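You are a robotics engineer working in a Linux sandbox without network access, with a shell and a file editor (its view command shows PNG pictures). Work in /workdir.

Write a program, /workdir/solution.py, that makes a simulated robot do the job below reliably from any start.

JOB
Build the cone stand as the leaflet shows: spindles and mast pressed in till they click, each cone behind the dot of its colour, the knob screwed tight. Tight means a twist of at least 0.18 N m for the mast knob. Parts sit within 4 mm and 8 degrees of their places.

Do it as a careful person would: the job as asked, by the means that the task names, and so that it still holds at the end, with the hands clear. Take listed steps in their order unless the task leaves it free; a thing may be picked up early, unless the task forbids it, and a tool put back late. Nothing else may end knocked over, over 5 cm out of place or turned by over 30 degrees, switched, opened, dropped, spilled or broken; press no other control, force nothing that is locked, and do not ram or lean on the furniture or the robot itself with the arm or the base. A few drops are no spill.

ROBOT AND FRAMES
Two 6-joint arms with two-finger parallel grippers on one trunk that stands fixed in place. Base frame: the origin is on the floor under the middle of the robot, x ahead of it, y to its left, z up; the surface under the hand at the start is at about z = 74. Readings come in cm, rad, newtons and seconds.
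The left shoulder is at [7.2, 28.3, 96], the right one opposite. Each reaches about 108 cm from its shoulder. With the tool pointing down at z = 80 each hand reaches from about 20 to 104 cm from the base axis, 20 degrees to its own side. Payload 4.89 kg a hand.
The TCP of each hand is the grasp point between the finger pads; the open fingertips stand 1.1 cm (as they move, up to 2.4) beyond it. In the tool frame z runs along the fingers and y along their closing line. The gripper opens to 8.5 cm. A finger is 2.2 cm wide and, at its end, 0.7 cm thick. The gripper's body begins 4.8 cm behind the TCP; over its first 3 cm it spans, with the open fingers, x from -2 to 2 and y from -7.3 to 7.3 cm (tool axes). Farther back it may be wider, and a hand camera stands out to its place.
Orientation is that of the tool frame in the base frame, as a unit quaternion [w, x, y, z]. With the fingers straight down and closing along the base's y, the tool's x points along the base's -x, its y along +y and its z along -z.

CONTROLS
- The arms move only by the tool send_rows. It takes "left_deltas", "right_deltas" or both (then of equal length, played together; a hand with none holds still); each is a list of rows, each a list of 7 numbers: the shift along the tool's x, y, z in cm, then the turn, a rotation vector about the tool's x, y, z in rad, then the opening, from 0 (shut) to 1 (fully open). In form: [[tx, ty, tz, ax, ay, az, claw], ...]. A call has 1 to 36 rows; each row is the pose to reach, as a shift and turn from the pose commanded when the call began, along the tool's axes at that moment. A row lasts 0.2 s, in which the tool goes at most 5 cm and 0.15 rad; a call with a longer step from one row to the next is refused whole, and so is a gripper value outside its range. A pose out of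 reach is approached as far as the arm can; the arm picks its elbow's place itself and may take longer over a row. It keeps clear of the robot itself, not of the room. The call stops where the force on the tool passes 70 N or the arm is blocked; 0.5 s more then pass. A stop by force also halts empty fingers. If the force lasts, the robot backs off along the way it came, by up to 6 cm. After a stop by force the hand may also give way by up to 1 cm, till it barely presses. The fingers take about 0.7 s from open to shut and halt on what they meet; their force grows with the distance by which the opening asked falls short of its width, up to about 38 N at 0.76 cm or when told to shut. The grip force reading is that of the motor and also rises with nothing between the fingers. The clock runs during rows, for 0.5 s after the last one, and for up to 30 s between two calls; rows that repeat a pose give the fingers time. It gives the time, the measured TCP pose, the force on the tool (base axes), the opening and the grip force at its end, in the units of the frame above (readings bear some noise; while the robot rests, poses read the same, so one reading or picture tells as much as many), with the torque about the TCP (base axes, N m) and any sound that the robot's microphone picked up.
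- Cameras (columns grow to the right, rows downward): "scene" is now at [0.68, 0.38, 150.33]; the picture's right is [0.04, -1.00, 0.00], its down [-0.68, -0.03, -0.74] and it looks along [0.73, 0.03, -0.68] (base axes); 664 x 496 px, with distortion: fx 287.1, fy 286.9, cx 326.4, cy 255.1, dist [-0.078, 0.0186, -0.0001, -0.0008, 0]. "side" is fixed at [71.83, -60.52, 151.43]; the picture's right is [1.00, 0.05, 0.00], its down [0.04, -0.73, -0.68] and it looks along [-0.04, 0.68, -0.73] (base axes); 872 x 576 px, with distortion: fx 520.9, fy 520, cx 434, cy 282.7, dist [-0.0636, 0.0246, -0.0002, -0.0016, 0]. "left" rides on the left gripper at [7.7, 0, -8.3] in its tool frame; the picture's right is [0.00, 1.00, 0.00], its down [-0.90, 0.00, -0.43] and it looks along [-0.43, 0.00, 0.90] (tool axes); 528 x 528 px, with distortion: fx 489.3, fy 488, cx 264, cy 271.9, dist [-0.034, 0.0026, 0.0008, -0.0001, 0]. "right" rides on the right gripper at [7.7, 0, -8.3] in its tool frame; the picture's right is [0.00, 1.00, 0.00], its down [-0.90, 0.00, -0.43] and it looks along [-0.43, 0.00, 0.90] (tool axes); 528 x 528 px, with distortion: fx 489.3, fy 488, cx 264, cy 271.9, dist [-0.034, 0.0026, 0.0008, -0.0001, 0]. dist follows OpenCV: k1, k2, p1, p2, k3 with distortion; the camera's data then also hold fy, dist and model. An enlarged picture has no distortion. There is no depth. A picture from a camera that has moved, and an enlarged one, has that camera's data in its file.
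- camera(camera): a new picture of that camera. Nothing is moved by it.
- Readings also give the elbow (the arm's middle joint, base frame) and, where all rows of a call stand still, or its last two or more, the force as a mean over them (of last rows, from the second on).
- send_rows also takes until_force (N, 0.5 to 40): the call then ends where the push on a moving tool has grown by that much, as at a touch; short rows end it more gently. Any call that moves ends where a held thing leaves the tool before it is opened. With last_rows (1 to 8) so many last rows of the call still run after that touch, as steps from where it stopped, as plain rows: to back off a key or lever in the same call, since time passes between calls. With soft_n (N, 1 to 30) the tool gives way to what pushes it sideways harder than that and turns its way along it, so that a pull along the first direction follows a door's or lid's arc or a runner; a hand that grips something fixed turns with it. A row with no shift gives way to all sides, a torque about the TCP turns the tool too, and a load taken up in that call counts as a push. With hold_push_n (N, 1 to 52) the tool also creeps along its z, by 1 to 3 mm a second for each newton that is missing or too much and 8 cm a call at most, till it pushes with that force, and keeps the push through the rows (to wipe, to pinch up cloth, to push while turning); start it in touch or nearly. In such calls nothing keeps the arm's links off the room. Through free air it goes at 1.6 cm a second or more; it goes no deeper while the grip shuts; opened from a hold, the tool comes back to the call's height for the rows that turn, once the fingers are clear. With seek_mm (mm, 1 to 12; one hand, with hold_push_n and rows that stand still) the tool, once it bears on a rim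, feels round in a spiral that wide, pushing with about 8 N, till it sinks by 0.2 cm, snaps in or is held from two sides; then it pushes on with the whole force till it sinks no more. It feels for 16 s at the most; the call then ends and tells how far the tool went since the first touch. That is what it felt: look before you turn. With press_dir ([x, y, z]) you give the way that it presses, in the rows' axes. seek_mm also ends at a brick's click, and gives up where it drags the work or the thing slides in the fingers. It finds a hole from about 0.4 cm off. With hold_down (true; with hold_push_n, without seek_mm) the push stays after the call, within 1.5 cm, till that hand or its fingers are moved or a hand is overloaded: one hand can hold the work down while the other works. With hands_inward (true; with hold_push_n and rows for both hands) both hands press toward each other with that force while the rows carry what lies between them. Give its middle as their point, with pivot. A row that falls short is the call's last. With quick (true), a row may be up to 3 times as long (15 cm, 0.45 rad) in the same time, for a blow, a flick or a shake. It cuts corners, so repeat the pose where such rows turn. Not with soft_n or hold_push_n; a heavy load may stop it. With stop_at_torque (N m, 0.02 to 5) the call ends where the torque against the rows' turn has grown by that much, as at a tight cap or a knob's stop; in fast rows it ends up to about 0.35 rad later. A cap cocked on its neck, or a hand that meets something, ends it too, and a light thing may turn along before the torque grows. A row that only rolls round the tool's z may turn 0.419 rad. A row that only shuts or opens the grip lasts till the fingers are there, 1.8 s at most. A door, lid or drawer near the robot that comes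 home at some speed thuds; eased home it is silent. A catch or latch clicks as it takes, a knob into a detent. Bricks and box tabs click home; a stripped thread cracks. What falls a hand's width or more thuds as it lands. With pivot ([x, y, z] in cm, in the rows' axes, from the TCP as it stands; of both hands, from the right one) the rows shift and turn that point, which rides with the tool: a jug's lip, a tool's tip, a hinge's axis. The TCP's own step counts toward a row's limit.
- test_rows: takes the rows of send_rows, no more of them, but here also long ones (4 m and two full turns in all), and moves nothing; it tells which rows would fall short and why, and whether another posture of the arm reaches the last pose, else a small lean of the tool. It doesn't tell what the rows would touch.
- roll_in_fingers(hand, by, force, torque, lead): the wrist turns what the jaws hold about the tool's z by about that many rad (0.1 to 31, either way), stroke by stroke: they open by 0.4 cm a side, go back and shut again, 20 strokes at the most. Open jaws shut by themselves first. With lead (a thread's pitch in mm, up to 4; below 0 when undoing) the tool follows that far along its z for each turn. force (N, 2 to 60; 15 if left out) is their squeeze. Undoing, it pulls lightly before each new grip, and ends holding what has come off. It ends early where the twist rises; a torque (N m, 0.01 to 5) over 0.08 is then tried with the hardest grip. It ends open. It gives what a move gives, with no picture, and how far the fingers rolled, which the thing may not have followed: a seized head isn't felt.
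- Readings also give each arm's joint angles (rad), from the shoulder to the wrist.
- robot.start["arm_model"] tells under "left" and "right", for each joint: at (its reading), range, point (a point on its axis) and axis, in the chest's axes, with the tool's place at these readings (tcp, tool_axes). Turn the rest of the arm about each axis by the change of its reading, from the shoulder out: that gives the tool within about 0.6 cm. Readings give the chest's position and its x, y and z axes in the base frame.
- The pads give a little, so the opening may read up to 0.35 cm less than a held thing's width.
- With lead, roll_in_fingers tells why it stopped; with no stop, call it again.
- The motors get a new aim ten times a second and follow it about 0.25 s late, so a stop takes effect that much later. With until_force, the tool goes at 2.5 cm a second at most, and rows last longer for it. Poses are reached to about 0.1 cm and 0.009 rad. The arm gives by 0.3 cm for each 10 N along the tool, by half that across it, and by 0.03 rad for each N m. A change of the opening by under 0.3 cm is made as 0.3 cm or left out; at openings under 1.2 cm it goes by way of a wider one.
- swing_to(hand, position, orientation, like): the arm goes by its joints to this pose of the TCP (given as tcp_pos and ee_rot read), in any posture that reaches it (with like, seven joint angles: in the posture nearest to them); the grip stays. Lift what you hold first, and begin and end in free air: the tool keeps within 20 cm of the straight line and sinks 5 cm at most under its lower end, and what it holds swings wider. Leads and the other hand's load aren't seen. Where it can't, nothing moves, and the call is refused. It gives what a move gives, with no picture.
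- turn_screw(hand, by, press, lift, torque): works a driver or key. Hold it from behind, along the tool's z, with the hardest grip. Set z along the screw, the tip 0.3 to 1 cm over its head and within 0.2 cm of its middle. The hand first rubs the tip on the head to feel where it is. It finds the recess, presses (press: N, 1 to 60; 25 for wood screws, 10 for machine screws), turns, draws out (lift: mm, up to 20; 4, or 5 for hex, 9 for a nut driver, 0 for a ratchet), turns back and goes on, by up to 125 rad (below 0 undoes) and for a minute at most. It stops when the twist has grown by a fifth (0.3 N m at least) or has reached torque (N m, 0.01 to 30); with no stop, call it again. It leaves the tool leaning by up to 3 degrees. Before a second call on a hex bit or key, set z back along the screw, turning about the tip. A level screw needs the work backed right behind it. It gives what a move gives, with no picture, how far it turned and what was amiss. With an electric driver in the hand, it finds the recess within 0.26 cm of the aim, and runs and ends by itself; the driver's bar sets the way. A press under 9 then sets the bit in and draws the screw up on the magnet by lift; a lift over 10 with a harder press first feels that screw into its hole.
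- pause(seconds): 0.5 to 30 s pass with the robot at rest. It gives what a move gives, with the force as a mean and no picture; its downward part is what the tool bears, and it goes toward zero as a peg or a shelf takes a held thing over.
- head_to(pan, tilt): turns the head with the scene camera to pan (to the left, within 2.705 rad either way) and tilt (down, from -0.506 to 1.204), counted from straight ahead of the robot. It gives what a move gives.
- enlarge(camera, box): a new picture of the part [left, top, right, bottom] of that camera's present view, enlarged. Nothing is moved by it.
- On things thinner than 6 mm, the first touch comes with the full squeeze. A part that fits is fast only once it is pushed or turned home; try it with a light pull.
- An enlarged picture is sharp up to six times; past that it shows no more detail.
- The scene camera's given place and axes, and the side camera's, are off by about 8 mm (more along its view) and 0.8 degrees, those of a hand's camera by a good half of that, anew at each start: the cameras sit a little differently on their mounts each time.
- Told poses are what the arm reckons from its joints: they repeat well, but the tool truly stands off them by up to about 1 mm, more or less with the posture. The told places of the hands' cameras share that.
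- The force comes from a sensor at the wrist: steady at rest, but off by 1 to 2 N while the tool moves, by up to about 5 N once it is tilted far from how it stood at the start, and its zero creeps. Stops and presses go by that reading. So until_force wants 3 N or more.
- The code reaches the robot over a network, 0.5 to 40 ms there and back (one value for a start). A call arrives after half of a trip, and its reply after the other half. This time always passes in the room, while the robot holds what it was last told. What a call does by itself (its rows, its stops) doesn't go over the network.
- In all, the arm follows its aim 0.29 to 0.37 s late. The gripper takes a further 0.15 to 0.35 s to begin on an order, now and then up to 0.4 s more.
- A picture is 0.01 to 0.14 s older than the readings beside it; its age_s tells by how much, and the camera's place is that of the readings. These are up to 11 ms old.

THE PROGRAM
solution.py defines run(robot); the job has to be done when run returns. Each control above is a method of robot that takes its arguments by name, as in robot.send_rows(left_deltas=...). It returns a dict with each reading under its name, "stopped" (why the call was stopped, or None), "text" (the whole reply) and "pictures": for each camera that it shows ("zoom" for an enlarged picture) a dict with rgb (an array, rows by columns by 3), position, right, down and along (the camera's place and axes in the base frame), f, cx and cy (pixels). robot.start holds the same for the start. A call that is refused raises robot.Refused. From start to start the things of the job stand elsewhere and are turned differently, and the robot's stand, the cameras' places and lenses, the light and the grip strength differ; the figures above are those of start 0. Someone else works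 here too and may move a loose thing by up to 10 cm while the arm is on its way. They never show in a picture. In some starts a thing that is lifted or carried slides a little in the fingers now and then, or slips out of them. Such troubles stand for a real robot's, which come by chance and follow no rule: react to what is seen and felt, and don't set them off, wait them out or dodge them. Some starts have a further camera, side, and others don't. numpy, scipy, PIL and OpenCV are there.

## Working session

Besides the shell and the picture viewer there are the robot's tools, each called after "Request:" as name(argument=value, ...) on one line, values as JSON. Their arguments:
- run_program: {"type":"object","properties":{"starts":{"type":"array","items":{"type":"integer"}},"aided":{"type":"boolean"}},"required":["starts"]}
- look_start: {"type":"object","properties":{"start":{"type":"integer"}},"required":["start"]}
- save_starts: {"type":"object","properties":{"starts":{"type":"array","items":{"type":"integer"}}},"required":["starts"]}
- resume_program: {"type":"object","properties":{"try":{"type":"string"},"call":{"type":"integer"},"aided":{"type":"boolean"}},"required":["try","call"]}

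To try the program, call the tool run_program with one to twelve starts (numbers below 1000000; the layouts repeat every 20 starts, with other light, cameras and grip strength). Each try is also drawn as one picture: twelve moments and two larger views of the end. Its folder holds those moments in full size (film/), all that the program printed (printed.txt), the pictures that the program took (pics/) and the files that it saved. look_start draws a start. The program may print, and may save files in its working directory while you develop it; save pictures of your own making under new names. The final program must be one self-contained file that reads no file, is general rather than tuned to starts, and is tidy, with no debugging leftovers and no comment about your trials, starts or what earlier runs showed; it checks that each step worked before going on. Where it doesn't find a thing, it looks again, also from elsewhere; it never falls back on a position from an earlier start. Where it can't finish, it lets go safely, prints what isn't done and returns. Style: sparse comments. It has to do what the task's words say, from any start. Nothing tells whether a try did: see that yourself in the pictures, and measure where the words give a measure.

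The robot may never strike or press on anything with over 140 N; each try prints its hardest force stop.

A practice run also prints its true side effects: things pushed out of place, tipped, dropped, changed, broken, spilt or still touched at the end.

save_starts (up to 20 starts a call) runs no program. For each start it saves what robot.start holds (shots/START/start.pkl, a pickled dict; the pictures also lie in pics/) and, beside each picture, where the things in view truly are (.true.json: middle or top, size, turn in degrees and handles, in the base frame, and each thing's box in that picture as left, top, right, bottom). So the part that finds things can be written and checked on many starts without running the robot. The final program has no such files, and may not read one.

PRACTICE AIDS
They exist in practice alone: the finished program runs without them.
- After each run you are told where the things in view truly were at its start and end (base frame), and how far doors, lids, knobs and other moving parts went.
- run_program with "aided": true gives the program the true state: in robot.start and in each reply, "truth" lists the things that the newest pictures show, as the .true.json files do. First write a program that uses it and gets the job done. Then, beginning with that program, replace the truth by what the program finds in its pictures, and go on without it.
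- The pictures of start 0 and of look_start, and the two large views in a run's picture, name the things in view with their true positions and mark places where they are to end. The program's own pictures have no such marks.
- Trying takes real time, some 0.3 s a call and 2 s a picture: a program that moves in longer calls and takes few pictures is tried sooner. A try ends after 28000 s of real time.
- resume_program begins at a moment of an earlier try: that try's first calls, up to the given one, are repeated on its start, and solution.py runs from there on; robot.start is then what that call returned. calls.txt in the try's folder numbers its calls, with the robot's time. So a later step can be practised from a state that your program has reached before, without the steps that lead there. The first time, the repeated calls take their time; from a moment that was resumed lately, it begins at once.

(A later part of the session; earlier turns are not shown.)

```bash
cd /workdir; grep -v '  mv\|  cam' runs/015_start7/log.txt | cut -c1-170 | sed -n '14,100p' | grep -v 'ok ('; sed -n '/insert ok/,$p' runs/015_start7/log.txt | tail -85 | grep mv | sed 's/the commanded pose.*//' | cut -c1-175 | sed -n '1,22p;52,90p'
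```

```text
 38  66.6 plan ('mast', ('right', '[ 79.95 -29.42  89.73] ax[-0.  0. -1.] yaw179')) (0.1s)
 40  84.1 examine mast [ 79.81 -29.45  74.75] ax[ 0. -0.  1.] yaw-2 m[0.62 0.62] w[0.62 0.6 ] tint1.00 (0.1s)
 43  87.9 examine mast [ 79.78 -29.43  74.82] ax[ 0. -0.  1.] yaw-2 m[0.58 0.57] w[0.55 0.54] tint1.00 (0.1s)
 45  93.1 take hold [ 0.1  0.  15.1] ax[ 0.  0. -1.] yaw180 (0.4s)
 49  99.2 check_hold hold [ 0.09 -0.04 15.05] ax[-0.  0. -1.] yaw180 tight0.62 slid0.71 (0.2s)
 49  99.2 track_base [69.89 -2.73 74.08] ax[-0. -0.  1.] yaw-78 m[0.77] w[0.71] (0.0s)
 59 116.2 track_base [69.87 -2.75 74.08] ax[-0. -0.  1.] yaw-78 m[0.76] w[0.73] (0.0s)
 59 116.2 sits True m[0.68] w[0.63] off[ 0.02 -0.   -0.12] (0.1s)
 59 116.2 step ==== DONE mast (0.9s)
 59 116.2 plan ('thread guide', ('right', '[ 69.61 -35.15  77.61] ax[ 0. -0. -1.] yaw-92')) (0.1s)
 61 119.6 examine thread guide [ 69.6  -35.04  74.65] ax[0. 0. 1.] yaw-1 m[0.55 0.6 ] w[0.52 0.55] tint1.00 (0.1s)
 63 123.8 examine thread guide [ 69.61 -35.06  74.8 ] ax[ 0. -0.  1.] yaw-1 m[0.51 0.54] w[0.45 0.51] tint1.00 (0.1s)
 65 127.9 take hold [-0.06 -0.    2.79] ax[ 0.01  0.   -1.  ] yaw-90 (0.4s)
 68 132.8 check_hold hold [-0.07 -0.04  2.76] ax[ 0. -0. -1.] yaw-90 tight0.53 slid0.59 (0.3s)
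 68 132.8 track_base [69.87 -2.76 74.09] ax[ 0. -0.  1.] yaw-78 m[0.94] w[0.92] (0.1s)
 74 142.1 track_base [69.86 -2.75 74.06] ax[-0. -0.  1.] yaw-78 m[0.82] w[0.78] (0.1s)
 74 142.1 sits True m[0.47] w[0.44] off[ 0.01 -0.02 -0.08] (0.1s)
 74 142.1 step ==== DONE thread guide (1.1s)
 74 142.1 plan ('knob', ('right', '[ 60.67 -30.92  77.84] ax[-0. -0. -1.] yaw-135')) (0.4s)
 77 146.9 examine knob [ 60.76 -30.9   74.8 ] ax[0. 0. 1.] yaw45 m[0.57 0.57] w[0.52 0.55] tint0.88 (0.1s)
 79 151.2 examine knob [ 60.76 -30.87  74.82] ax[0. 0. 1.] yaw45 m[0.45 0.51] w[0.39 0.48] tint0.85 (0.0s)
 81 155.4 take hold [-0.04 -0.    2.88] ax[-0.  0. -1.] yaw180 (0.3s)
 84 162.1 check_hold hold [-0.08 -0.02  2.85] ax[-0. -0. -1.] yaw-180 tight0.43 slid0.55 (0.2s)
 84 162.1 track_base [69.9  -2.69 74.07] ax[-0.01 -0.    1.  ] yaw-78 m[0.56] w[0.52] (0.1s)
168 302.2 step ==== DONE knob (1.4s)
169 307.4 real 473 cpu 24
 89 176.8   mv r 1 [0.   0.   0.   0.   0.   0.   0.46] -> [73.61 -1.94 96.19] F [-0.6 -0.9  0.9] Tz -0.01 w 3.92
 90 177.6   mv r 1 [ 0.    0.   -0.3   0.    0.    0.    0.46] -> [73.61 -1.83 96.39] F [-0.7 -1.1  0.4] Tz 0.0 w 3.92
 91 181.1   mv r 14 [ 0.    0.    0.    0.    0.   -5.12  0.46] -> [73.69 -1.84 96.34] F [-0.1 -0.9  0.5] Tz 0.0 w 3.92
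 92 182.3   mv r 3 [-0.11  0.04 -0.    0.    0.    0.    0.46] -> [73.58 -1.93 96.37] F [-0.2 -0.7 -0.1] Tz -0.01 w 3.92
 93 183.7   mv r 1 [0. 0. 0. 0. 0. 0. 0.] -> [73.58 -1.94 96.38] F [-0.3 -1.4  0.1] Tz 0.01 w 2.65
 94 187.7   mv r 14 [0.  0.  0.  0.  0.  5.6 0. ] hold_push_n=4 -> [73.56 -1.93 96.29] F [-0.1 -0.8  3.3] Tz 0.02 w 2.65
 95 188.9   mv r 1 [0.   0.   0.   0.   0.   0.   0.46] -> [73.58 -1.95 96.18] F [ 0.3 -1.   0.7] Tz 0.0 w 3.92
 96 189.8   mv r 1 [ 0.    0.   -0.3   0.    0.    0.    0.46] -> [73.56 -1.94 96.38] F [-0.3 -1.   0.2] Tz 0.01 w 3.92
 97 193.4   mv r 15 [ 0.    0.    0.    0.    0.   -5.6   0.46] -> [73.58 -1.93 96.48] F [-0.2 -0.7  0.3] Tz -0.01 w 3.92
 98 194.6   mv r 3 [-0.   -0.05  0.23  0.    0.    0.    0.46] -> [73.59 -1.91 96.23] F [-0.3 -1.1  0.2] Tz 0.01 w 3.92
 99 196.0   mv r 1 [0. 0. 0. 0. 0. 0. 0.] -> [73.6  -1.91 96.25] F [-0.3 -3.7  0.5] Tz -0.01 w 2.67
100 199.9   mv r 14 [0.   0.   0.   0.   0.   5.61 0.  ] hold_push_n=4 -> [73.6  -1.91 96.17] F [-0.9 -2.7  2.6] Tz 0.04 w 2.67
101 201.1   mv r 1 [0.   0.   0.   0.   0.   0.   0.46] -> [73.59 -1.8  96.  ] F [-0.5  0.   0.1] Tz 0.01 w 3.89
102 201.9   mv r 1 [ 0.    0.   -0.3   0.    0.    0.    0.46] -> [73.6  -1.82 96.32] F [-0.5 -0.7 -0.1] Tz -0.02 w 3.89
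103 205.5   mv r 15 [ 0.    0.    0.    0.    0.   -5.6   0.46] -> [73.58 -1.86 96.32] F [-0.4 -0.8 -0.1] Tz 0.0 w 3.89
104 206.7   mv r 1 [0. 0. 0. 0. 0. 0. 0.] -> [73.58 -1.93 96.38] F [-0.5 -3.1  0.7] Tz 0.01 w 2.65
105 210.6   mv r 14 [0.  0.  0.  0.  0.  5.6 0. ] hold_push_n=4 -> [73.58 -1.91 96.25] F [ 2.9 -1.6  3.1] Tz 0.05 w 2.59
106 212.2   mv r 1 [0.   0.   0.   0.   0.   0.   0.46] -> [73.59 -1.91 96.25] F [ 0.  -0.9  0.1] Tz 0.01 w 3.92
107 213.0   mv r 1 [ 0.    0.   -0.3   0.    0.    0.    0.46] -> [73.58 -1.92 96.36] F [-0.5 -0.4  0.1] Tz 0.0 w 3.92
108 216.6   mv r 15 [ 0.    0.    0.    0.    0.   -5.61  0.46] -> [73.56 -1.83 96.37] F [ 0.5 -0.5  0.6] Tz -0.02 w 3.92
109 217.8   mv r 3 [0.01 0.05 0.3  0.   0.   0.   0.46] -> [73.54 -1.96 96.08] F [-0.7 -0.7  0.3] Tz 0.01 w 3.92
110 219.1   mv r 3 [ 0.04 -0.08  0.01  0.    0.    0.    0.46] -> [73.55 -1.84 96.1 ] F [-0.3 -0.7  0. ] Tz 0.02 w 3.92
140 265.8   mv r 3 [0.   0.   0.   0.   0.   0.06 0.  ] hold_push_n=3.5 hold_down=True -> [73.58 -1.94 95.84] F [-0.4 -1.3  3.3] Tz 0.04 w 2.65
141 267.0   mv r 3 [0.   0.   0.   0.   0.   0.06 0.  ] hold_push_n=3.5 hold_down=True -> [73.58 -1.93 95.84] F [-0.4 -2.8  3.2] Tz 0.03 w 2.65
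142 268.2   mv r 3 [0.   0.   0.   0.   0.   0.22 0.  ] hold_push_n=3.5 hold_down=True -> [73.58 -1.93 95.84] F [ 0.  -1.9  3.1] Tz 0.01 w 2.65
143 269.4   mv r 3 [0.   0.   0.   0.   0.   0.22 0.  ] hold_push_n=3.5 hold_down=True -> [73.58 -1.94 95.84] F [-0.5 -1.3  4.5] Tz 0.01 w 2.65
144 270.7   mv r 3 [0.   0.   0.   0.   0.   0.22 0.  ] hold_push_n=3.5 hold_down=True -> [73.58 -1.94 95.83] F [-0.2 -1.   3.2] Tz 0.02 w 2.65
145 271.9   mv r 3 [0.   0.   0.   0.   0.   0.22 0.  ] hold_push_n=3.5 hold_down=True -> [73.59 -1.94 95.83] F [-0.4 -1.5  5.1] Tz 0.02 w 2.65
146 273.1   mv r 3 [0.   0.   0.   0.   0.   0.22 0.  ] hold_push_n=3.5 hold_down=True -> [73.59 -1.94 95.83] F [-0.3 -1.3  2.8] Tz 0.01 w 2.65
147 274.3   mv r 3 [0.   0.   0.   0.   0.   0.22 0.  ] hold_push_n=3.5 hold_down=True -> [73.59 -1.93 95.82] F [-0.7 -3.8  2.6] Tz 0.02 w 2.59
148 275.5   mv r 3 [0.   0.   0.   0.   0.   0.22 0.  ] hold_push_n=3.5 hold_down=True -> [73.58 -1.94 95.82] F [ 0.2 -1.3  3.1] Tz 0.04 w 2.59
149 276.7   mv r 3 [0.   0.   0.   0.   0.   0.06 0.  ] hold_push_n=3.5 hold_down=True -> [73.58 -1.94 95.82] F [-0.5 -1.3  3.6] Tz 0.04 w 2.59
150 278.0   mv r 3 [0.   0.   0.   0.   0.   0.06 0.  ] hold_push_n=3.5 hold_down=True -> [73.57 -1.94 95.81] F [-0.1 -0.9  2.6] Tz 0.04 w 2.59
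151 279.2   mv r 3 [0.   0.   0.   0.   0.   0.06 0.  ] hold_push_n=3.5 hold_down=True -> [73.58 -1.94 95.81] F [ 0.1 -0.6  3. ] Tz 0.05 w 2.59
152 280.4   mv r 3 [0.   0.   0.   0.   0.   0.06 0.  ] hold_push_n=3.5 hold_down=True -> [73.58 -1.93 95.81] F [-0.3 -1.2  5.2] Tz 0.07 w 2.59
153 281.6   mv r 3 [0.   0.   0.   0.   0.   0.06 0.  ] hold_push_n=3.5 hold_down=True -> [73.55 -1.95 95.81] F [ 0.1 -1.2  2.4] Tz 0.04 w 2.59 heard: pop
154 282.8   mv r 3 [0.   0.   0.   0.   0.   0.06 0.  ] hold_push_n=3.5 hold_down=True -> [73.56 -1.95 95.81] F [ 0.  -1.1  4.7] Tz 0.08 w 2.59
155 284.0   mv r 3 [0.   0.   0.   0.   0.   0.06 0.  ] hold_push_n=3.5 hold_down=True -> [73.56 -1.95 95.8 ] F [-0.5 -1.4  4.6] Tz 0.11 w 2.59
156 285.2   mv r 3 [0.   0.   0.   0.   0.   0.06 0.  ] hold_push_n=3.5 hold_down=True -> [73.57 -1.95 95.8 ] F [ 0.3 -1.1  2.7] Tz 0.13 w 2.59
157 286.5   mv r 3 [0.   0.   0.   0.   0.   0.06 0.  ] hold_push_n=3.5 hold_down=True -> [73.57 -1.95 95.8 ] F [ 0.1 -1.3  2.9] Tz 0.15 w 2.59
158 287.7   mv r 1 [0.   0.   0.   0.   0.   0.   0.46] -> [73.57 -1.93 95.68] F [-0.9 -0.6 -0.1] Tz 0.0 w 3.92 heard: snap
159 288.5   mv r 1 [ 0.    0.   -0.3   0.    0.    0.    0.46] -> [73.58 -1.92 96.01] F [-0.5 -0.5  0.2] Tz -0.02 w 3.92
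160 292.1   mv r 15 [ 0.    0.    0.    0.    0.   -5.4   0.46] -> [73.58 -1.88 95.99] F [ 0.1 -0.4 -0.1] Tz 0.01 w 3.92
161 293.3   mv r 1 [0. 0. 0. 0. 0. 0. 0.] -> [73.59 -1.91 96.01] F [-0.1 -2.3  0.6] Tz 0.0 w 2.65
162 294.5   mv r 3 [0. 0. 0. 0. 0. 0. 0.] hold_push_n=3.5 hold_down=True -> [73.59 -1.92 96.01] F [-0.4 -1.9  3.9] Tz -0.02 w 2.65
163 295.8   mv r 3 [0.   0.   0.   0.   0.   0.22 0.  ] hold_push_n=3.5 hold_down=True -> [73.6  -1.94 95.97] F [ 0.  -2.1  3.4] Tz 0.18 w 2.59 heard: pop
164 297.0   mv r 3 [0.   0.   0.   0.   0.   0.06 0.  ] hold_push_n=3.5 hold_down=True -> [73.61 -1.92 95.96] F [-0.6 -3.7  4.4] Tz 0.21 w 2.59
165 298.2   mv r 3 [0.   0.   0.   0.   0.   0.06 0.  ] hold_push_n=3.5 hold_down=True -> [73.6  -1.93 95.96] F [-0.8 -2.   4. ] Tz 0.21 w 2.59
166 299.4   mv r 3 [0.   0.   0.   0.   0.   0.06 0.  ] hold_push_n=3.5 hold_down=True -> [73.61 -1.92 95.96] F [-1.4 -4.   3.8] Tz 0.26 w 2.59
167 300.8   mv r 1 [0.   0.   0.   0.   0.   0.   0.52] -> [73.6  -1.89 95.85] F [ 0.  -1.4 -0.2] Tz 0.0 w 4.4 heard: snap
168 302.2   mv r 4 [ 0.05 -0.03 -6.   -0.   -0.    0.    0.52] -> [ 73.53  -1.9  101.85] F [-0.2 -1.1  0.2] Tz 0.0 w 4.4
169 307.4   mv r 23 [-11.58  56.28  -7.58  -0.01   0.01   2.77   0.52] -> [ 41.91 -49.88 109.05] F [-0.4 -1.1  0. ] Tz -0.01 w 4.4
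```

```bash
cd /workdir && ls runs; for r in runs/009* runs/010* runs/011* runs/012*; do echo == $r; wc -l $r/printed.txt $r/log.txt 2>/dev/null | head -2; done; grep -c . runs/015_start0/log.txt; sed -n '/insert ok/,$p' runs/015_start0/log.txt | tail -24 | grep mv | cut -c1-175 | sed 's/hold_push_n//; s/hold_down=True//; s/\[0\. *0\. *0\. *0\. *0\.//'; grep -n 'pop' runs/01[012]*/printed.txt runs/00[789]*/printed.txt | cut -c1-200 | head -20
```

```text
002_start0
003_start0
004_start0
004_start7
005_start7
006_start7
007_start7
008_start7
009_start7
010_start7
011_start7
012_start16
012_start7
013_start0
013_start1
013_start11
013_start13
013_start16
013_start18
013_start2
013_start3
013_start4
013_start5
013_start8
013_start9
014_start16
014_start7
015_start0
015_start7
== runs/009_start7
   0 runs/009_start7/printed.txt
  23 runs/009_start7/log.txt
== runs/010_start7
   0 runs/010_start7/printed.txt
  37 runs/010_start7/log.txt
== runs/011_start7
   0 runs/011_start7/printed.txt
  41 runs/011_start7/log.txt
== runs/012_start16
   0 runs/012_start16/printed.txt
  51 runs/012_start16/log.txt
== runs/012_start7
   0 runs/012_start7/printed.txt
  51 runs/012_start7/log.txt
204
136 282.0   mv l 3    0.22 0.  ] =3.5  -> [82.5   5.01 95.99] F [ 1.1 -0.7  3.4] Tz 0.03 w 2.64
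137 283.3   mv l 3    0.22 0.  ] =3.5  -> [82.5   5.   95.99] F [ 0.8 -1.4  3.2] Tz 0.02 w 2.64
138 284.6   mv l 3    0.22 0.  ] =3.5  -> [82.5   4.99 96.01] F [ 0.7 -1.   2.6] Tz 0.02 w 2.64
139 285.9   mv l 3    0.22 0.  ] =3.5  -> [82.49  4.99 96.01] F [ 2.  -3.4  4.3] Tz 0.02 w 2.64
140 287.1   mv l 3    0.22 0.  ] =3.5  -> [82.5   4.98 96.  ] F [ 0.4 -2.9  4.7] Tz 0.02 w 2.64
141 288.4   mv l 3    0.22 0.  ] =3.5  -> [82.49  4.98 96.  ] F [ 0.1 -3.2  2.8] Tz 0.01 w 2.64
142 289.7   mv l 3    0.22 0.  ] =3.5  -> [82.48  4.98 95.99] F [ 0.  -2.3  3.6] Tz 0.02 w 2.64
143 291.0   mv l 3    0.22 0.  ] =3.5  -> [82.47  4.99 95.99] F [ 0.7 -2.8  3.1] Tz 0.02 w 2.64
144 292.3   mv l 3    0.22 0.  ] =3.5  -> [82.45  4.98 95.99] F [ 0.9 -3.2  4.2] Tz 0.02 w 2.64
145 293.9   mv l 3    0.22 0.  ] =3.5  -> [82.44  4.99 95.98] F [ 1.5 -3.   3.8] Tz 0.03 w 2.64
146 295.1   mv l 3    0.22 0.  ] =3.5  -> [82.44  4.99 95.98] F [ 0.8 -3.3  3.7] Tz 0.05 w 2.64
147 296.4   mv l 3    0.22 0.  ] =3.5  -> [82.43  4.99 95.97] F [ 0.9 -2.8  5. ] Tz 0.15 w 2.64
148 297.7   mv l 3    0.06 0.  ] =3.5  -> [82.44  4.97 95.97] F [ 0.  -1.6  4.5] Tz 0.15 w 2.64
149 299.0   mv l 3    0.06 0.  ] =3.5  -> [82.42  5.   95.97] F [ 1.6 -3.7  3.9] Tz 0.17 w 2.64
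150 300.3   mv l 3    0.06 0.  ] =3.5  -> [82.42  4.97 95.97] F [ 0.1 -1.   3.7] Tz 0.19 w 2.64
151 301.6   mv l 3    0.06 0.  ] =3.5  -> [82.43  4.98 95.97] F [ 0.  -1.2  3.3] Tz 0.24 w 2.64
152 302.9   mv l 3    0.06 0.  ] =3.5  -> [82.42  4.99 95.96] F [ 0.8 -2.3  3. ] Tz 0.27 w 2.64
153 304.1   mv l 1    0.   0.52] -> [82.42  5.   95.86] F [ 0.  -0.3 -0.4] Tz 0.0 w 4.44
154 305.6   mv l 4 [ 0.01  0.01 -6.    0.   -0.    0.    0.52] -> [ 82.42   5.02 101.85] F [-0.3 -0.6 -0.1] Tz -0.01 w 4.44
155 310.7   mv l 22 [-13.57 -58.91  -7.3    0.     0.    -2.64   0.52] -> [ 42.05  50.04 108.92] F [ 0.5 -0.8 -0.1] Tz 0.0 w 4.44
```

```bash
cd /workdir && for r in 009 010 011; do echo == $r; cut -c1-190 runs/${r}_start7/log.txt | grep -v '^$' | tail -32; done | cut -c1-150; grep -n heard runs/015_start0/log.txt | cut -c1-200;  sed -n '/^ 49 .*track/,/^ 59 /p' runs/015_start7/log.txt | grep mv | cut -c1-260
```

```text
== 009
[] [73.69, -1.96, 95.4] 0.01 [-0.1, -0.8, 0.4] [('base', 76.8, -78.0), ('uide', 91.7, -78.0), ('mast', 84.7, -78.0), ('knob', 93.7, -151.0)] 1.241
[] [73.7, -1.98, 95.43] 0.01 [-0.2, -0.6, -0.4] [('base', 76.8, -78.0), ('uide', 91.7, -78.0), ('mast', 84.7, -78.0), ('knob', 93.7, -151.0)] -1.504
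[] [73.66, -1.95, 95.46] 0.0 [-1.7, -0.6, 0.1] [('base', 76.8, -78.0), ('uide', 91.7, -78.0), ('mast', 84.7, -78.0), ('knob', 93.7, -152.0)] -1.499
[] [73.66, -1.94, 95.39] -0.01 [-1.3, 1.7, -0.3] [('base', 76.8, -78.0), ('uide', 91.7, -78.0), ('mast', 84.7, -78.0), ('knob', 93.6, 61.0)] 1.096
[] [73.7, -1.98, 95.4] -0.01 [-0.2, -0.4, -0.1] [('base', 76.8, -78.0), ('uide', 91.7, -78.0), ('mast', 84.7, -78.0), ('knob', 93.6, 61.0)] 1.098
[] [73.69, -1.96, 95.41] 0.0 [-0.6, -1.2, 0.1] [('base', 76.8, -78.0), ('uide', 91.7, -78.0), ('mast', 84.7, -78.0), ('knob', 93.6, 61.0)] -1.501
[] [73.68, -1.97, 95.42] -0.01 [-1.0, -1.1, 0.2] [('base', 76.8, -78.0), ('uide', 91.7, -78.0), ('mast', 84.7, -78.0), ('knob', 93.6, 61.0)] -1.499
[] [73.66, -1.91, 95.35] 0.06 [-5.3, -0.5, 0.1] [('base', 76.8, -78.0), ('uide', 91.7, -78.0), ('mast', 84.7, -78.0), ('knob', 93.6, -76.0)] 0.899
[] [73.65, -1.91, 95.34] 0.03 [-3.7, -0.1, 13.6] [('base', 76.8, -78.0), ('uide', 91.7, -78.0), ('mast', 84.7, -78.0), ('knob', 93.6, -76.0)] 0.901
[] [73.63, -1.92, 95.35] 0.05 [-4.2, -0.1, 14.5] [('base', 76.8, -78.0), ('uide', 91.7, -78.0), ('mast', 84.7, -78.0), ('knob', 93.6, -83.0)] 1.025
[] [73.63, -1.92, 95.33] 0.08 [-3.2, -0.1, 13.7] [('base', 76.8, -78.0), ('uide', 91.7, -79.0), ('mast', 84.7, -78.0), ('knob', 93.6, -89.0)] 1.14
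[] [73.63, -1.92, 95.3] 0.12 [-3.5, -0.2, 13.8] [('base', 76.8, -78.0), ('uide', 91.7, -79.0), ('mast', 84.7, -78.0), ('knob', 93.6, -95.0)] 1.26
[] [73.63, -1.89, 95.24] 0.06 [-4.0, 0.0, 14.1] [('base', 76.8, -78.0), ('uide', 91.7, -79.0), ('mast', 84.7, -78.0), ('knob', 93.6, -100.0)] 1.384
[] [73.63, -1.89, 95.24] 0.06 [-3.8, -0.6, 15.4] [('base', 76.8, -78.0), ('uide', 91.7, -79.0), ('mast', 84.7, -78.0), ('knob', 93.6, -107.0)] 1.499
[] [73.64, -1.89, 95.23] 0.04 [-4.6, -0.2, 14.0] [('base', 76.8, -78.0), ('uide', 91.7, -79.0), ('mast', 84.7, -78.0), ('knob', 93.6, -114.0)] 1.621
[] [73.65, -2.01, 94.44] 0.01 [-0.5, -0.8, 0.1] [('base', 76.8, -78.0), ('uide', 91.7, -79.0), ('mast', 84.7, -78.0), ('knob', 93.6, -114.0)] 1.621
[] [73.66, -2.0, 94.39] 0.0 [-0.3, -0.6, 0.2] [('base', 76.8, -78.0), ('uide', 91.7, -79.0), ('mast', 84.7, -78.0), ('knob', 93.6, -114.0)] 1.122
[] [73.69, -1.97, 94.39] 0.0 [1.1, 1.0, 0.4] [('base', 76.8, -78.0), ('uide', 91.7, -79.0), ('mast', 84.7, -78.0), ('knob', 93.6, -114.0)] 1.122
['heard: pop'] [73.7, -1.96, 94.38] 0.23 [0.2, -0.2, 0.1] [('base', 76.8, -78.0), ('uide', 91.7, -82.0), ('mast', 84.7, -81.0), ('knob', 93.6, -117.0)
[] [73.69, -1.95, 94.38] 0.21 [-0.4, -0.8, 0.2] [('base', 76.8, -78.0), ('uide', 91.7, -82.0), ('mast', 84.6, -81.0), ('knob', 93.6, -117.0)] 1.237
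[] [73.69, -1.95, 94.39] 0.01 [-0.3, -1.1, 0.1] [('base', 76.8, -78.0), ('uide', 91.7, -82.0), ('mast', 84.6, -81.0), ('knob', 93.6, -117.0)] 1.3
[] [73.69, -1.95, 94.39] 0.07 [-0.6, -0.5, 0.0] [('base', 76.8, -78.0), ('uide', 91.7, -82.0), ('mast', 84.6, -81.0), ('knob', 93.6, -117.0)] 1.358
['heard: snap'] [73.7, -1.92, 94.4] 0.0 [-0.5, -0.5, 0.3] [('base', 76.8, -78.0), ('uide', 91.7, -82.0), ('mast', 84.7, -81.0), ('knob', 93.6, -117.0)
== 010
[] [73.69, -1.96, 95.41] 0.0 [-0.6, -1.2, 0.1] [('base', 76.8, -78.0), ('uide', 91.7, -78.0), ('mast', 84.7, -78.0), ('knob', 93.6, 61.0)] -1.501
[] [73.68, -1.97, 95.42] -0.01 [-1.0, -1.1, 0.2] [('base', 76.8, -78.0), ('uide', 91.7, -78.0), ('mast', 84.7, -78.0), ('knob', 93.6, 61.0)] -1.499
[] [73.65, -1.91, 95.35] 0.05 [-4.3, 0.5, -0.1] [('base', 76.8, -78.0), ('uide', 91.7, -78.0), ('mast', 84.7, -78.0), ('knob', 93.6, -76.0)] 0.902
push 10
['heard: pop', 'stopped in row 21 (right hand): the torque grew by the amoun'] [73.68, -1.94, 95.28] -0.02 [0.0, -1.2, -0.3] [('base', 76.8, -78.0), (
["right joints allow a turn about the tool's z of: [1.571, -4.363]", 'chest position: [-0.01, -0.02, 96.0]', 'chest axes: [[1.0, 0.0, 0.0], [0.0, 1.0,
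['heard: snap'] [73.71, -1.97, 95.25] -0.21 [-2.1, -2.8, 9.1] [('base', 76.8, -78.0), ('uide', 91.7, -77.0), ('mast', 84.7, -76.0), ('knob', 93.6, -81
[] [73.7, -1.98, 95.24] 0.01 [0.1, -1.1, -0.3] [('base', 76.8, -78.0), ('uide', 91.7, -77.0), ('mast', 84.7, -76.0), ('knob', 93.6, -80.0)] 0.909
right go [73.66 -1.95 95.35] -> [73.6  -1.86 94.87] aerr [-0.0132 -0.0025  0.0101] F [-0.5, -0.7, 0.0] w 4.21 None [] 1.6s t 283.7
[] [73.59, -1.87, 94.87] 0.02 [-1.0, -0.8, 0.0] [('base', 76.8, -78.0), ('uide', 91.7, -77.0), ('mast', 84.7, -76.0), ('knob', 93.6, -80.0)] 0.904
push 7
['heard: pop', 'stopped in row 8 (right hand): the torque grew by the amount'] [73.57, -1.87, 94.86] -0.2 [-0.6, -0.7, 0.6] [('base', 76.8, -78.0), ('
["right joints allow a turn about the tool's z of: [2.094, -3.84]", 'chest position: [-0.02, -0.02, 96.0]', 'chest axes: [[1.0, 0.0, 0.0001], [0.0, 1.
[] [73.58, -1.87, 94.85] -0.18 [-1.9, -1.5, 9.7] [('base', 76.8, -78.0), ('uide', 91.7, -76.0), ('mast', 84.6, -76.0), ('knob', 93.6, -80.0)] 0.902
['heard: snap'] [73.57, -1.88, 94.85] 0.01 [-0.1, -0.6, 0.2] [('base', 76.8, -78.0), ('uide', 91.7, -76.0), ('mast', 84.6, -76.0), ('knob', 93.6, -80.
right go [73.66 -1.95 95.35] -> [73.66 -1.99 94.84] aerr [-0.      0.0001  0.0082] F [-0.2, -0.1, 0.0] w 4.24 None [] 1.5s t 294.9
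[] [73.68, -1.96, 94.87] 0.0 [1.0, 1.0, 1.0] [('base', 76.8, -78.0), ('uide', 91.7, -76.0), ('mast', 84.6, -76.0), ('knob', 93.6, -80.0)] 0.894
push 4
['stopped in row 8 (right hand): the torque grew by the amount'] [73.69, -1.94, 94.87] -0.2 [-0.4, 0.3, 0.0] [('base', 76.8, -78.0), ('uide', 91.7, -7
['right_elbow: [33.41, -30.69, 126.49]', "right joints allow a turn about the tool's z of: [2.094, -3.84]", 'chest position: [-0.01, -0.02, 96.0]']
[] [73.7, -1.94, 94.87] -0.23 [-1.5, -0.3, 11.7] [('base', 76.8, -78.0), ('uide', 91.7, -76.0), ('mast', 84.6, -76.0), ('knob', 93.6, -80.0)] 0.892
[] [73.69, -1.94, 94.87] 0.01 [0.2, 0.3, 0.1] [('base', 76.8, -78.0), ('uide', 91.7, -76.0), ('mast', 84.6, -76.0), ('knob', 93.6, -80.0)] 0.892
right go [73.66 -1.95 95.35] -> [73.67 -1.95 94.78] aerr [-0.      0.0001  0.0102] F [-0.6, -1.0, -0.5] w 4.24 None [] 1.4s t 307.3
[] [73.67, -1.95, 94.79] 0.0 [-0.8, -0.7, -0.1] [('base', 76.8, -78.0), ('uide', 91.7, -76.0), ('mast', 84.6, -76.0), ('knob', 93.6, -80.0)] 0.883
push 2
['heard: pop', 'stopped in row 10 (right hand): the torque grew by the amoun'] [73.66, -1.97, 94.79] 0.0 [-0.5, -0.7, 0.5] [('base', 76.8, -78.0), ('u
["right joints allow a turn about the tool's z of: [1.92, -4.014]", 'chest position: [-0.01, -0.02, 96.0]', 'chest axes: [[1.0, 0.0, 0.0], [0.0, 1.0, 
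[] [73.68, -1.95, 94.77] -0.25 [-2.8, -1.5, 9.4] [('base', 76.8, -78.0), ('uide', 91.7, -78.0), ('mast', 84.6, -76.0), ('knob', 93.6, -82.0)] 0.894
['heard: snap'] [73.67, -1.96, 94.77] -0.01 [-1.0, -0.3, -0.1] [('base', 76.8, -78.0), ('uide', 91.7, -78.0), ('mast', 84.6, -76.0), ('knob', 93.6, -8
right go [73.66 -1.95 95.35] -> [73.71 -1.97 94.87] aerr [-0.004  -0.0071  0.0127] F [-0.8, -0.5, -0.5] w 4.24 None [] 1.4s t 319.7
[] [73.72, -1.96, 94.89] 0.01 [-0.3, -0.3, 0.8] [('base', 76.8, -78.0), ('uide', 91.7, -78.0), ('mast', 84.6, -76.0), ('knob', 93.6, -82.0)] 0.876
[] [73.72, -1.96, 94.89] -0.01 [-0.4, -0.8, 0.5] [('base', 76.8, -78.0), ('uide', 91.7, -78.0), ('mast', 84.6, -76.0), ('knob', 93.6, -82.0)] 0.876
== 011
[] [73.64, -1.9, 95.35] 0.11 [-1.7, -0.8, 9.1] [('base', 76.8, -78.0), ('uide', 91.7, -78.0), ('mast', 84.7, -78.0), ('knob', 93.6, -82.0)] 0.218
[] [73.63, -1.9, 95.34] 0.1 [-2.1, -1.8, 9.9] [('base', 76.8, -78.0), ('uide', 91.7, -78.0), ('mast', 84.7, -78.0), ('knob', 93.6, -86.0)] 0.295
[] [73.64, -1.89, 95.33] 0.13 [-1.2, -1.3, 7.9] [('base', 76.8, -78.0), ('uide', 91.7, -78.0), ('mast', 84.7, -78.0), ('knob', 93.6, -89.0)] 0.365
[] [73.65, -1.9, 95.27] 0.09 [-2.1, -1.7, 8.9] [('base', 76.8, -78.0), ('uide', 91.7, -78.0), ('mast', 84.7, -78.0), ('knob', 93.6, -90.0)] 0.445
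[] [73.64, -1.89, 95.26] 0.07 [-2.0, -2.0, 8.6] [('base', 76.8, -78.0), ('uide', 91.7, -78.0), ('mast', 84.7, -78.0), ('knob', 93.6, -94.0)] 0.518
[] [73.65, -1.89, 95.26] 0.07 [-2.2, -2.6, 9.8] [('base', 76.8, -78.0), ('uide', 91.7, -78.0), ('mast', 84.7, -78.0), ('knob', 93.6, -98.0)] 0.597
[] [73.64, -1.89, 95.26] 0.06 [-2.3, -1.2, 9.0] [('base', 76.8, -78.0), ('uide', 91.7, -78.0), ('mast', 84.7, -78.0), ('knob', 93.6, -102.0)] 0.667
[] [73.62, -1.89, 95.25] -0.04 [0.2, -1.6, 8.6] [('base', 76.8, -78.0), ('uide', 91.7, -78.0), ('mast', 84.7, -78.0), ('knob', 93.6, -64.0)] 0.002
push 6
[] [73.62, -1.9, 95.25] -0.03 [0.5, -1.2, 5.3] [('base', 76.8, -78.0), ('uide', 91.7, -78.0), ('mast', 84.7, -78.0), ('knob', 93.6, -64.0)] 0.0
[] [73.63, -1.91, 95.25] 0.03 [-1.2, -1.3, 5.6] [('base', 76.8, -78.0), ('uide', 91.7, -78.0), ('mast', 84.7, -78.0), ('knob', 93.6, -68.0)] 0.073
[] [73.61, -1.91, 95.24] 0.04 [0.2, -0.7, 5.7] [('base', 76.8, -78.0), ('uide', 91.7, -78.0), ('mast', 84.7, -78.0), ('knob', 93.6, -72.0)] 0.148
[] [73.62, -1.9, 95.24] 0.07 [-0.3, -0.6, 5.4] [('base', 76.8, -78.0), ('uide', 91.7, -78.0), ('mast', 84.7, -78.0), ('knob', 93.6, -76.0)] 0.223
[] [73.64, -1.9, 95.23] 0.1 [-1.1, -1.3, 5.4] [('base', 76.8, -78.0), ('uide', 91.7, -78.0), ('mast', 84.7, -78.0), ('knob', 93.6, -79.0)] 0.297
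[] [73.61, -1.89, 95.23] 0.07 [0.6, -1.7, 5.3] [('base', 76.8, -78.0), ('uide', 91.7, -78.0), ('mast', 84.7, -78.0), ('knob', 93.6, -83.0)] 0.37
[] [73.64, -1.89, 95.23] 0.1 [-1.3, -1.9, 5.4] [('base', 76.8, -78.0), ('uide', 91.7, -78.0), ('mast', 84.7, -78.0), ('knob', 93.6, -88.0)] 0.445
[] [73.64, -1.9, 95.23] 0.08 [-1.5, -2.5, 5.5] [('base', 76.8, -78.0), ('uide', 91.7, -78.0), ('mast', 84.7, -78.0), ('knob', 93.6, -92.0)] 0.524
[] [73.6, -1.9, 95.23] 0.18 [0.0, -1.0, 7.0] [('base', 76.8, -78.0), ('uide', 91.7, -78.0), ('mast', 84.7, -78.0), ('knob', 93.6, -95.0)] 0.597
[] [73.57, -1.87, 95.26] 0.24 [-3.1, -2.1, 7.4] [('base', 76.8, -78.0), ('uide', 91.7, -78.0), ('mast', 84.7, -78.0), ('knob', 93.6, -95.0)] 0.665
[] [73.61, -1.92, 95.26] -0.03 [-1.9, -1.7, 10.0] [('base', 76.8, -78.0), ('uide', 91.7, -78.0), ('mast', 84.7, -78.0), ('knob', 93.6, -59.0)] 0.016
push 3
[] [73.6, -1.92, 95.27] -0.03 [-0.7, -0.9, 3.2] [('base', 76.8, -78.0), ('uide', 91.7, -78.0), ('mast', 84.7, -78.0), ('knob', 93.6, -59.0)] 0.014
[] [73.58, -1.91, 95.27] 0.02 [-0.4, 0.1, 3.0] [('base', 76.8, -78.0), ('uide', 91.7, -78.0), ('mast', 84.7, -78.0), ('knob', 93.6, -63.0)] 0.082
[] [73.58, -1.91, 95.27] 0.04 [-0.1, -0.3, 3.0] [('base', 76.8, -78.0), ('uide', 91.7, -78.0), ('mast', 84.7, -78.0), ('knob', 93.6, -67.0)] 0.159
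[] [73.58, -1.9, 95.26] 0.05 [-0.1, -0.6, 2.5] [('base', 76.8, -78.0), ('uide', 91.7, -79.0), ('mast', 84.7, -78.0), ('knob', 93.6, -71.0)] 0.236
[] [73.57, -1.89, 95.26] 0.06 [-0.8, -1.2, 3.0] [('base', 76.8, -78.0), ('uide', 91.7, -79.0), ('mast', 84.7, -78.0), ('knob', 93.6, -75.0)] 0.305
[] [73.58, -1.88, 95.26] 0.07 [-0.2, -0.7, 2.5] [('base', 76.8, -78.0), ('uide', 91.7, -79.0), ('mast', 84.7, -78.0), ('knob', 93.6, -79.0)] 0.384
[] [73.58, -1.88, 95.26] 0.08 [-1.0, -1.1, 1.9] [('base', 76.8, -78.0), ('uide', 91.7, -79.0), ('mast', 84.7, -78.0), ('knob', 93.6, -83.0)] 0.456
[] [73.58, -1.88, 95.26] 0.09 [-0.9, -1.8, 2.6] [('base', 76.8, -78.0), ('uide', 91.7, -80.0), ('mast', 84.7, -78.0), ('knob', 93.6, -87.0)] 0.529
[] [73.56, -1.89, 95.27] 0.2 [-0.2, 1.0, 4.8] [('base', 76.8, -78.0), ('uide', 91.7, -80.0), ('mast', 84.7, -78.0), ('knob', 93.6, -91.0)] 0.604
[] [73.52, -1.89, 95.27] 0.36 [-3.6, 0.9, 2.9] [('base', 76.8, -78.0), ('uide', 91.7, -80.0), ('mast', 84.7, -78.0), ('knob', 93.6, -92.0)] 0.67
[] [73.63, -1.9, 95.11] -0.02 [-0.1, -0.2, 0.4] [('base', 76.8, -78.0), ('uide', 91.7, -80.0), ('mast', 84.7, -78.0), ('knob', 93.6, -92.0)] 0.689
76: 55 117.9   mv r 8 [0. 0. 0. 0. 0. 0. 0.] hold_push_n=21 -> [82.35  5.   90.78] F [-1.4  0.7 19.2] Tz 0.06 w 1.39 heard: snap
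 50 100.7   mv r 3 [ 0.08  0.05  1.4  -0.   -0.    0.01  0.  ] -> [73.78 -1.93 95.29] F [-0.1 -0.2 -1. ] Tz -0.01 w 1.4
 51 101.9   mv r 3 [ 0.08  0.09 -0.04  0.    0.    0.    0.  ] -> [73.68 -1.81 95.36] F [ 0.  -0.7 -0.8] Tz -0.01 w 1.4
 52 104.5   mv r 10 [0.01 0.   1.23 0.   0.   0.   0.  ] until_force=5 -> [73.66 -1.86 94.1 ] F [ 0.  -0.6 -0.3] Tz 0.01 w 1.4
 53 107.3   mv r 8 [0.02 0.02 3.47 0.   0.   0.   0.  ] until_force=5 -> [73.68 -1.88 90.85] F [-0.7 -0.9  0.7] Tz 0.01 w 1.4 stopped in row 7 (right hand): the force on the tool changed by as much as was asked; the commanded pose now lies on the row's line, a
 54 109.5   mv r 8 [0. 0. 0. 0. 0. 0. 0.] hold_push_n=15 -> [73.74 -1.83 90.81] F [-1.8 -1.5 15. ] Tz 0.01 w 1.4
 55 111.7   mv r 8 [0. 0. 0. 0. 0. 0. 0.] hold_push_n=21 -> [73.73 -1.91 90.72] F [-1.3 -5.  19.1] Tz 0.04 w 1.4 heard: snap
 56 113.3   mv r 1 [0.   0.   0.   0.   0.   0.   0.36] -> [73.73 -1.93 90.72] F [-0.2 -0.8  0.6] Tz 0.01 w 3.13
 57 115.0   mv r 5 [-0.08 -0.03 -8.55 -0.    0.   -0.    0.36] -> [73.64 -1.82 98.18] F [-0.2 -0.8  0.1] Tz -0.01 w 3.13
 58 116.2   mv r 3 [-0.07 -0.13 -1.09  0.   -0.01 -0.    0.36] -> [73.82 -1.93 99.26] F [-0.3 -0.7 -0.4] Tz -0.01 w 3.13
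```

```bash
cd /workdir && cat > x_pop.py <<'E'
import numpy as np
def run(robot):
    L=open('log.txt','w')
    def S(rows,o,**k):
        r=robot.send_rows(right_deltas=[list(map(float,x))+[o] for x in rows],**k)
        return r,' '.join(l[7:] for l in r['text'].split('\n') if l.startswith('heard'))
    def roll(a,n): return [(0,0,0,0,0,x) for x in np.linspace(0,a,n+1)[1:]]
    def regrip(back=0):
        r,h=S([(0,)*6],.46); r,_=S([(0,0,-.3,0,0,0)]*2,.46)
        if back: r,_=S(roll(-back,int(abs(back)/.4)+1)+roll(-back,1),.46)
        r,_=S([(0,0,r['right_tcp_pos'][2]-95.95,0,0,0)]*3,.46); r,h2=S([(0,)*6],0); return h+h2
    regrip(3.)
    for press,step in (6,.06),(3.5,.06),(5,.06),(7.5,.06),(6,.15),(3.5,.15),(5,.15),(7.5,.15),(6,.06):
        r,h=S([(0,)*6]*3,0,hold_push_n=press,hold_down=True); z0=r['right_tcp_pos'][2]; out=[]; a=0
        while r['right_torque'][2]<.25 and a<1.5:
            r,h=S([(0,0,0,0,0,step)]*3,0,hold_push_n=press,hold_down=True); a+=step
            out.append('%.2f/%.0f/%.0f%s'%(r['right_torque'][2],r['right_wrist_force'][2],np.hypot(*r['right_wrist_force'][:2]),h.upper()))
        dz=r['right_tcp_pos'][2]-z0; h1=regrip()
        r,h=S([(0,)*6]*3,0,hold_push_n=6,hold_down=True); r,h2=S(roll(-.9,12),0,hold_push_n=6); h3=regrip(a-.9)
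        print(press,step,*out,'dz %.2f'%dz,'| open',h1,'| undo',h2,h3,file=L,flush=True)
E
cp x_pop.py solution.py; sed -n '146,150p' runs/015_start7/calls.txt | cut -c1-150
```

```text
146 273.1 s send_rows
147 274.3 s send_rows
148 275.5 s send_rows
149 276.7 s send_rows
150 278.0 s send_rows
```

Request:
resume_program(try="runs/015_start7", call=147)

```text
start 7: the program ran to its end; ended at 544 s after 208 calls; force stops 0; side effects: stand knob is still touched; picture: runs/016_start7/film.png
truly, at the start (base frame, cm): cone stand base middle [69.8, -2.7, 76.8], turned -78.0 degrees; felt pad middle [58.3, 16.9, 76.8], turned -92.0 degrees; cone holder middle [64.2, 37.8, 75.5], turned 90.0 degrees; felt pad middle [66.8, 16.6, 76.8], turned -92.0 degrees; cone holder middle [67.0, 24.6, 77.2], turned -92.0 degrees; felt pad middle [75.3, 16.3, 76.8], turned -92.0 degrees; cone holder middle [50.3, 19.6, 75.5], turned 48.0 degrees; embroidery cone middle [69.9, -21.8, 79.0], turned -92.0 degrees; embroidery cone middle [78.7, -22.1, 79.0], turned -92.0 degrees; embroidery cone middle [61.1, -21.6, 79.0], turned -92.0 degrees; thread guide middle [69.5, -37.5, 75.9], turned -2.0 degrees; spindle middle [58.7, 30.6, 78.6], turned -92.0 degrees; spindle middle [67.2, 30.4, 78.6], turned -92.0 degrees; spindle middle [75.7, 30.1, 78.6], turned -92.0 degrees; square mast middle [79.7, -29.4, 83.8], turned -92.0 degrees; mast knob middle [60.7, -30.9, 75.6], turned -92.0 degrees
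truly, at the end (base frame, cm): cone stand base middle [69.8, -2.7, 76.8], turned -78.0 degrees; felt pad middle [58.3, 16.9, 76.8], turned -92.0 degrees; cone holder middle [64.2, 37.8, 75.5], turned 90.0 degrees; felt pad middle [66.8, 16.6, 76.8], turned -92.0 degrees; cone holder middle [67.0, 24.6, 77.2], turned -92.0 degrees; felt pad middle [75.3, 16.3, 76.8], turned -92.0 degrees; cone holder middle [50.3, 19.6, 75.5], turned 48.0 degrees; embroidery cone middle [69.9, -21.8, 79.0], turned -92.0 degrees; embroidery cone middle [78.7, -22.1, 79.0], turned -92.0 degrees; embroidery cone middle [61.1, -21.6, 79.0], turned -92.0 degrees; thread guide middle [71.2, -2.2, 91.7], turned -83.0 degrees; spindle middle [58.7, 30.6, 78.6], turned -92.0 degrees; spindle middle [67.2, 30.4, 78.6], turned -92.0 degrees; spindle middle [75.7, 30.1, 78.6], turned -92.0 degrees; square mast middle [73.6, -1.9, 84.7], turned -81.0 degrees; mast knob middle [73.6, -1.9, 93.6], turned 47.0 degrees
```

```bash
cd /workdir && cat runs/016*/log.txt
```

```text
6 0.06 0.03/5/2 0.05/5/2 0.05/5/2 0.04/5/2 0.04/6/2 0.06/6/2 0.09/6/2 0.09/8/2 0.12/6/2 0.13/7/2 0.19/7/1 0.18/8/2 0.26/6/2 dz -0.02 | open  | undo  
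3.5 0.06 0.01/4/1 0.03/4/2 0.03/4/1 0.04/3/1 0.03/4/1 0.05/4/1 0.05/4/1 0.00/2/0POP 0.09/5/1 0.11/3/1 0.16/3/0 0.18/3/1 0.20/3/1 0.23/3/1 0.27/3/1 dz -0.03 | open snap | undo  
5 0.06 0.02/5/1 0.02/4/1 0.03/4/1 0.03/6/2 0.06/4/1 0.06/4/1 -0.02/4/1 0.10/4/2 0.13/4/2 0.13/5/2 0.17/4/2 0.22/5/2 0.22/4/2 0.24/5/2 0.26/6/2 dz -0.05 | open  | undo  
7.5 0.06 0.01/7/2 0.03/8/1 0.03/8/2 0.05/8/2 0.04/7/2 0.07/7/2 0.06/7/2 0.09/7/2 0.09/7/2 0.14/7/2 0.16/8/2 0.19/7/2 0.25/7/1 dz -0.09 | open  | undo  
6 0.15 0.01/6/2 0.04/7/2 0.06/8/2 0.14/7/2 0.19/6/1 0.25/7/2 dz 0.01 | open  | undo  
3.5 0.15 0.04/4/1 0.05/4/1 0.08/3/1 0.18/4/0POP 0.24/2/3 0.27/4/1 dz -0.05 | open snap | undo  
5 0.15 0.02/5/1 0.06/3/1 0.06/4/1 0.16/4/2 0.24/5/2 0.27/5/2 dz -0.05 | open  | undo  
7.5 0.15 0.02/7/2 0.06/7/2 0.09/7/1 0.16/8/2 0.20/7/1 0.24/9/2 0.20/7/2 0.09/7/2 0.20/8/2 0.24/7/2 0.14/6/3 dz -0.46 | open  | undo  
6 0.06 0.05/6/2 0.06/5/2 0.10/5/2 0.09/5/1 0.12/5/2 0.12/5/2 0.09/6/1 0.01/6/1 0.05/6/1 0.13/5/1 0.17/5/1 0.21/5/3 0.25/5/2 dz -0.16 | open  | undo  
```

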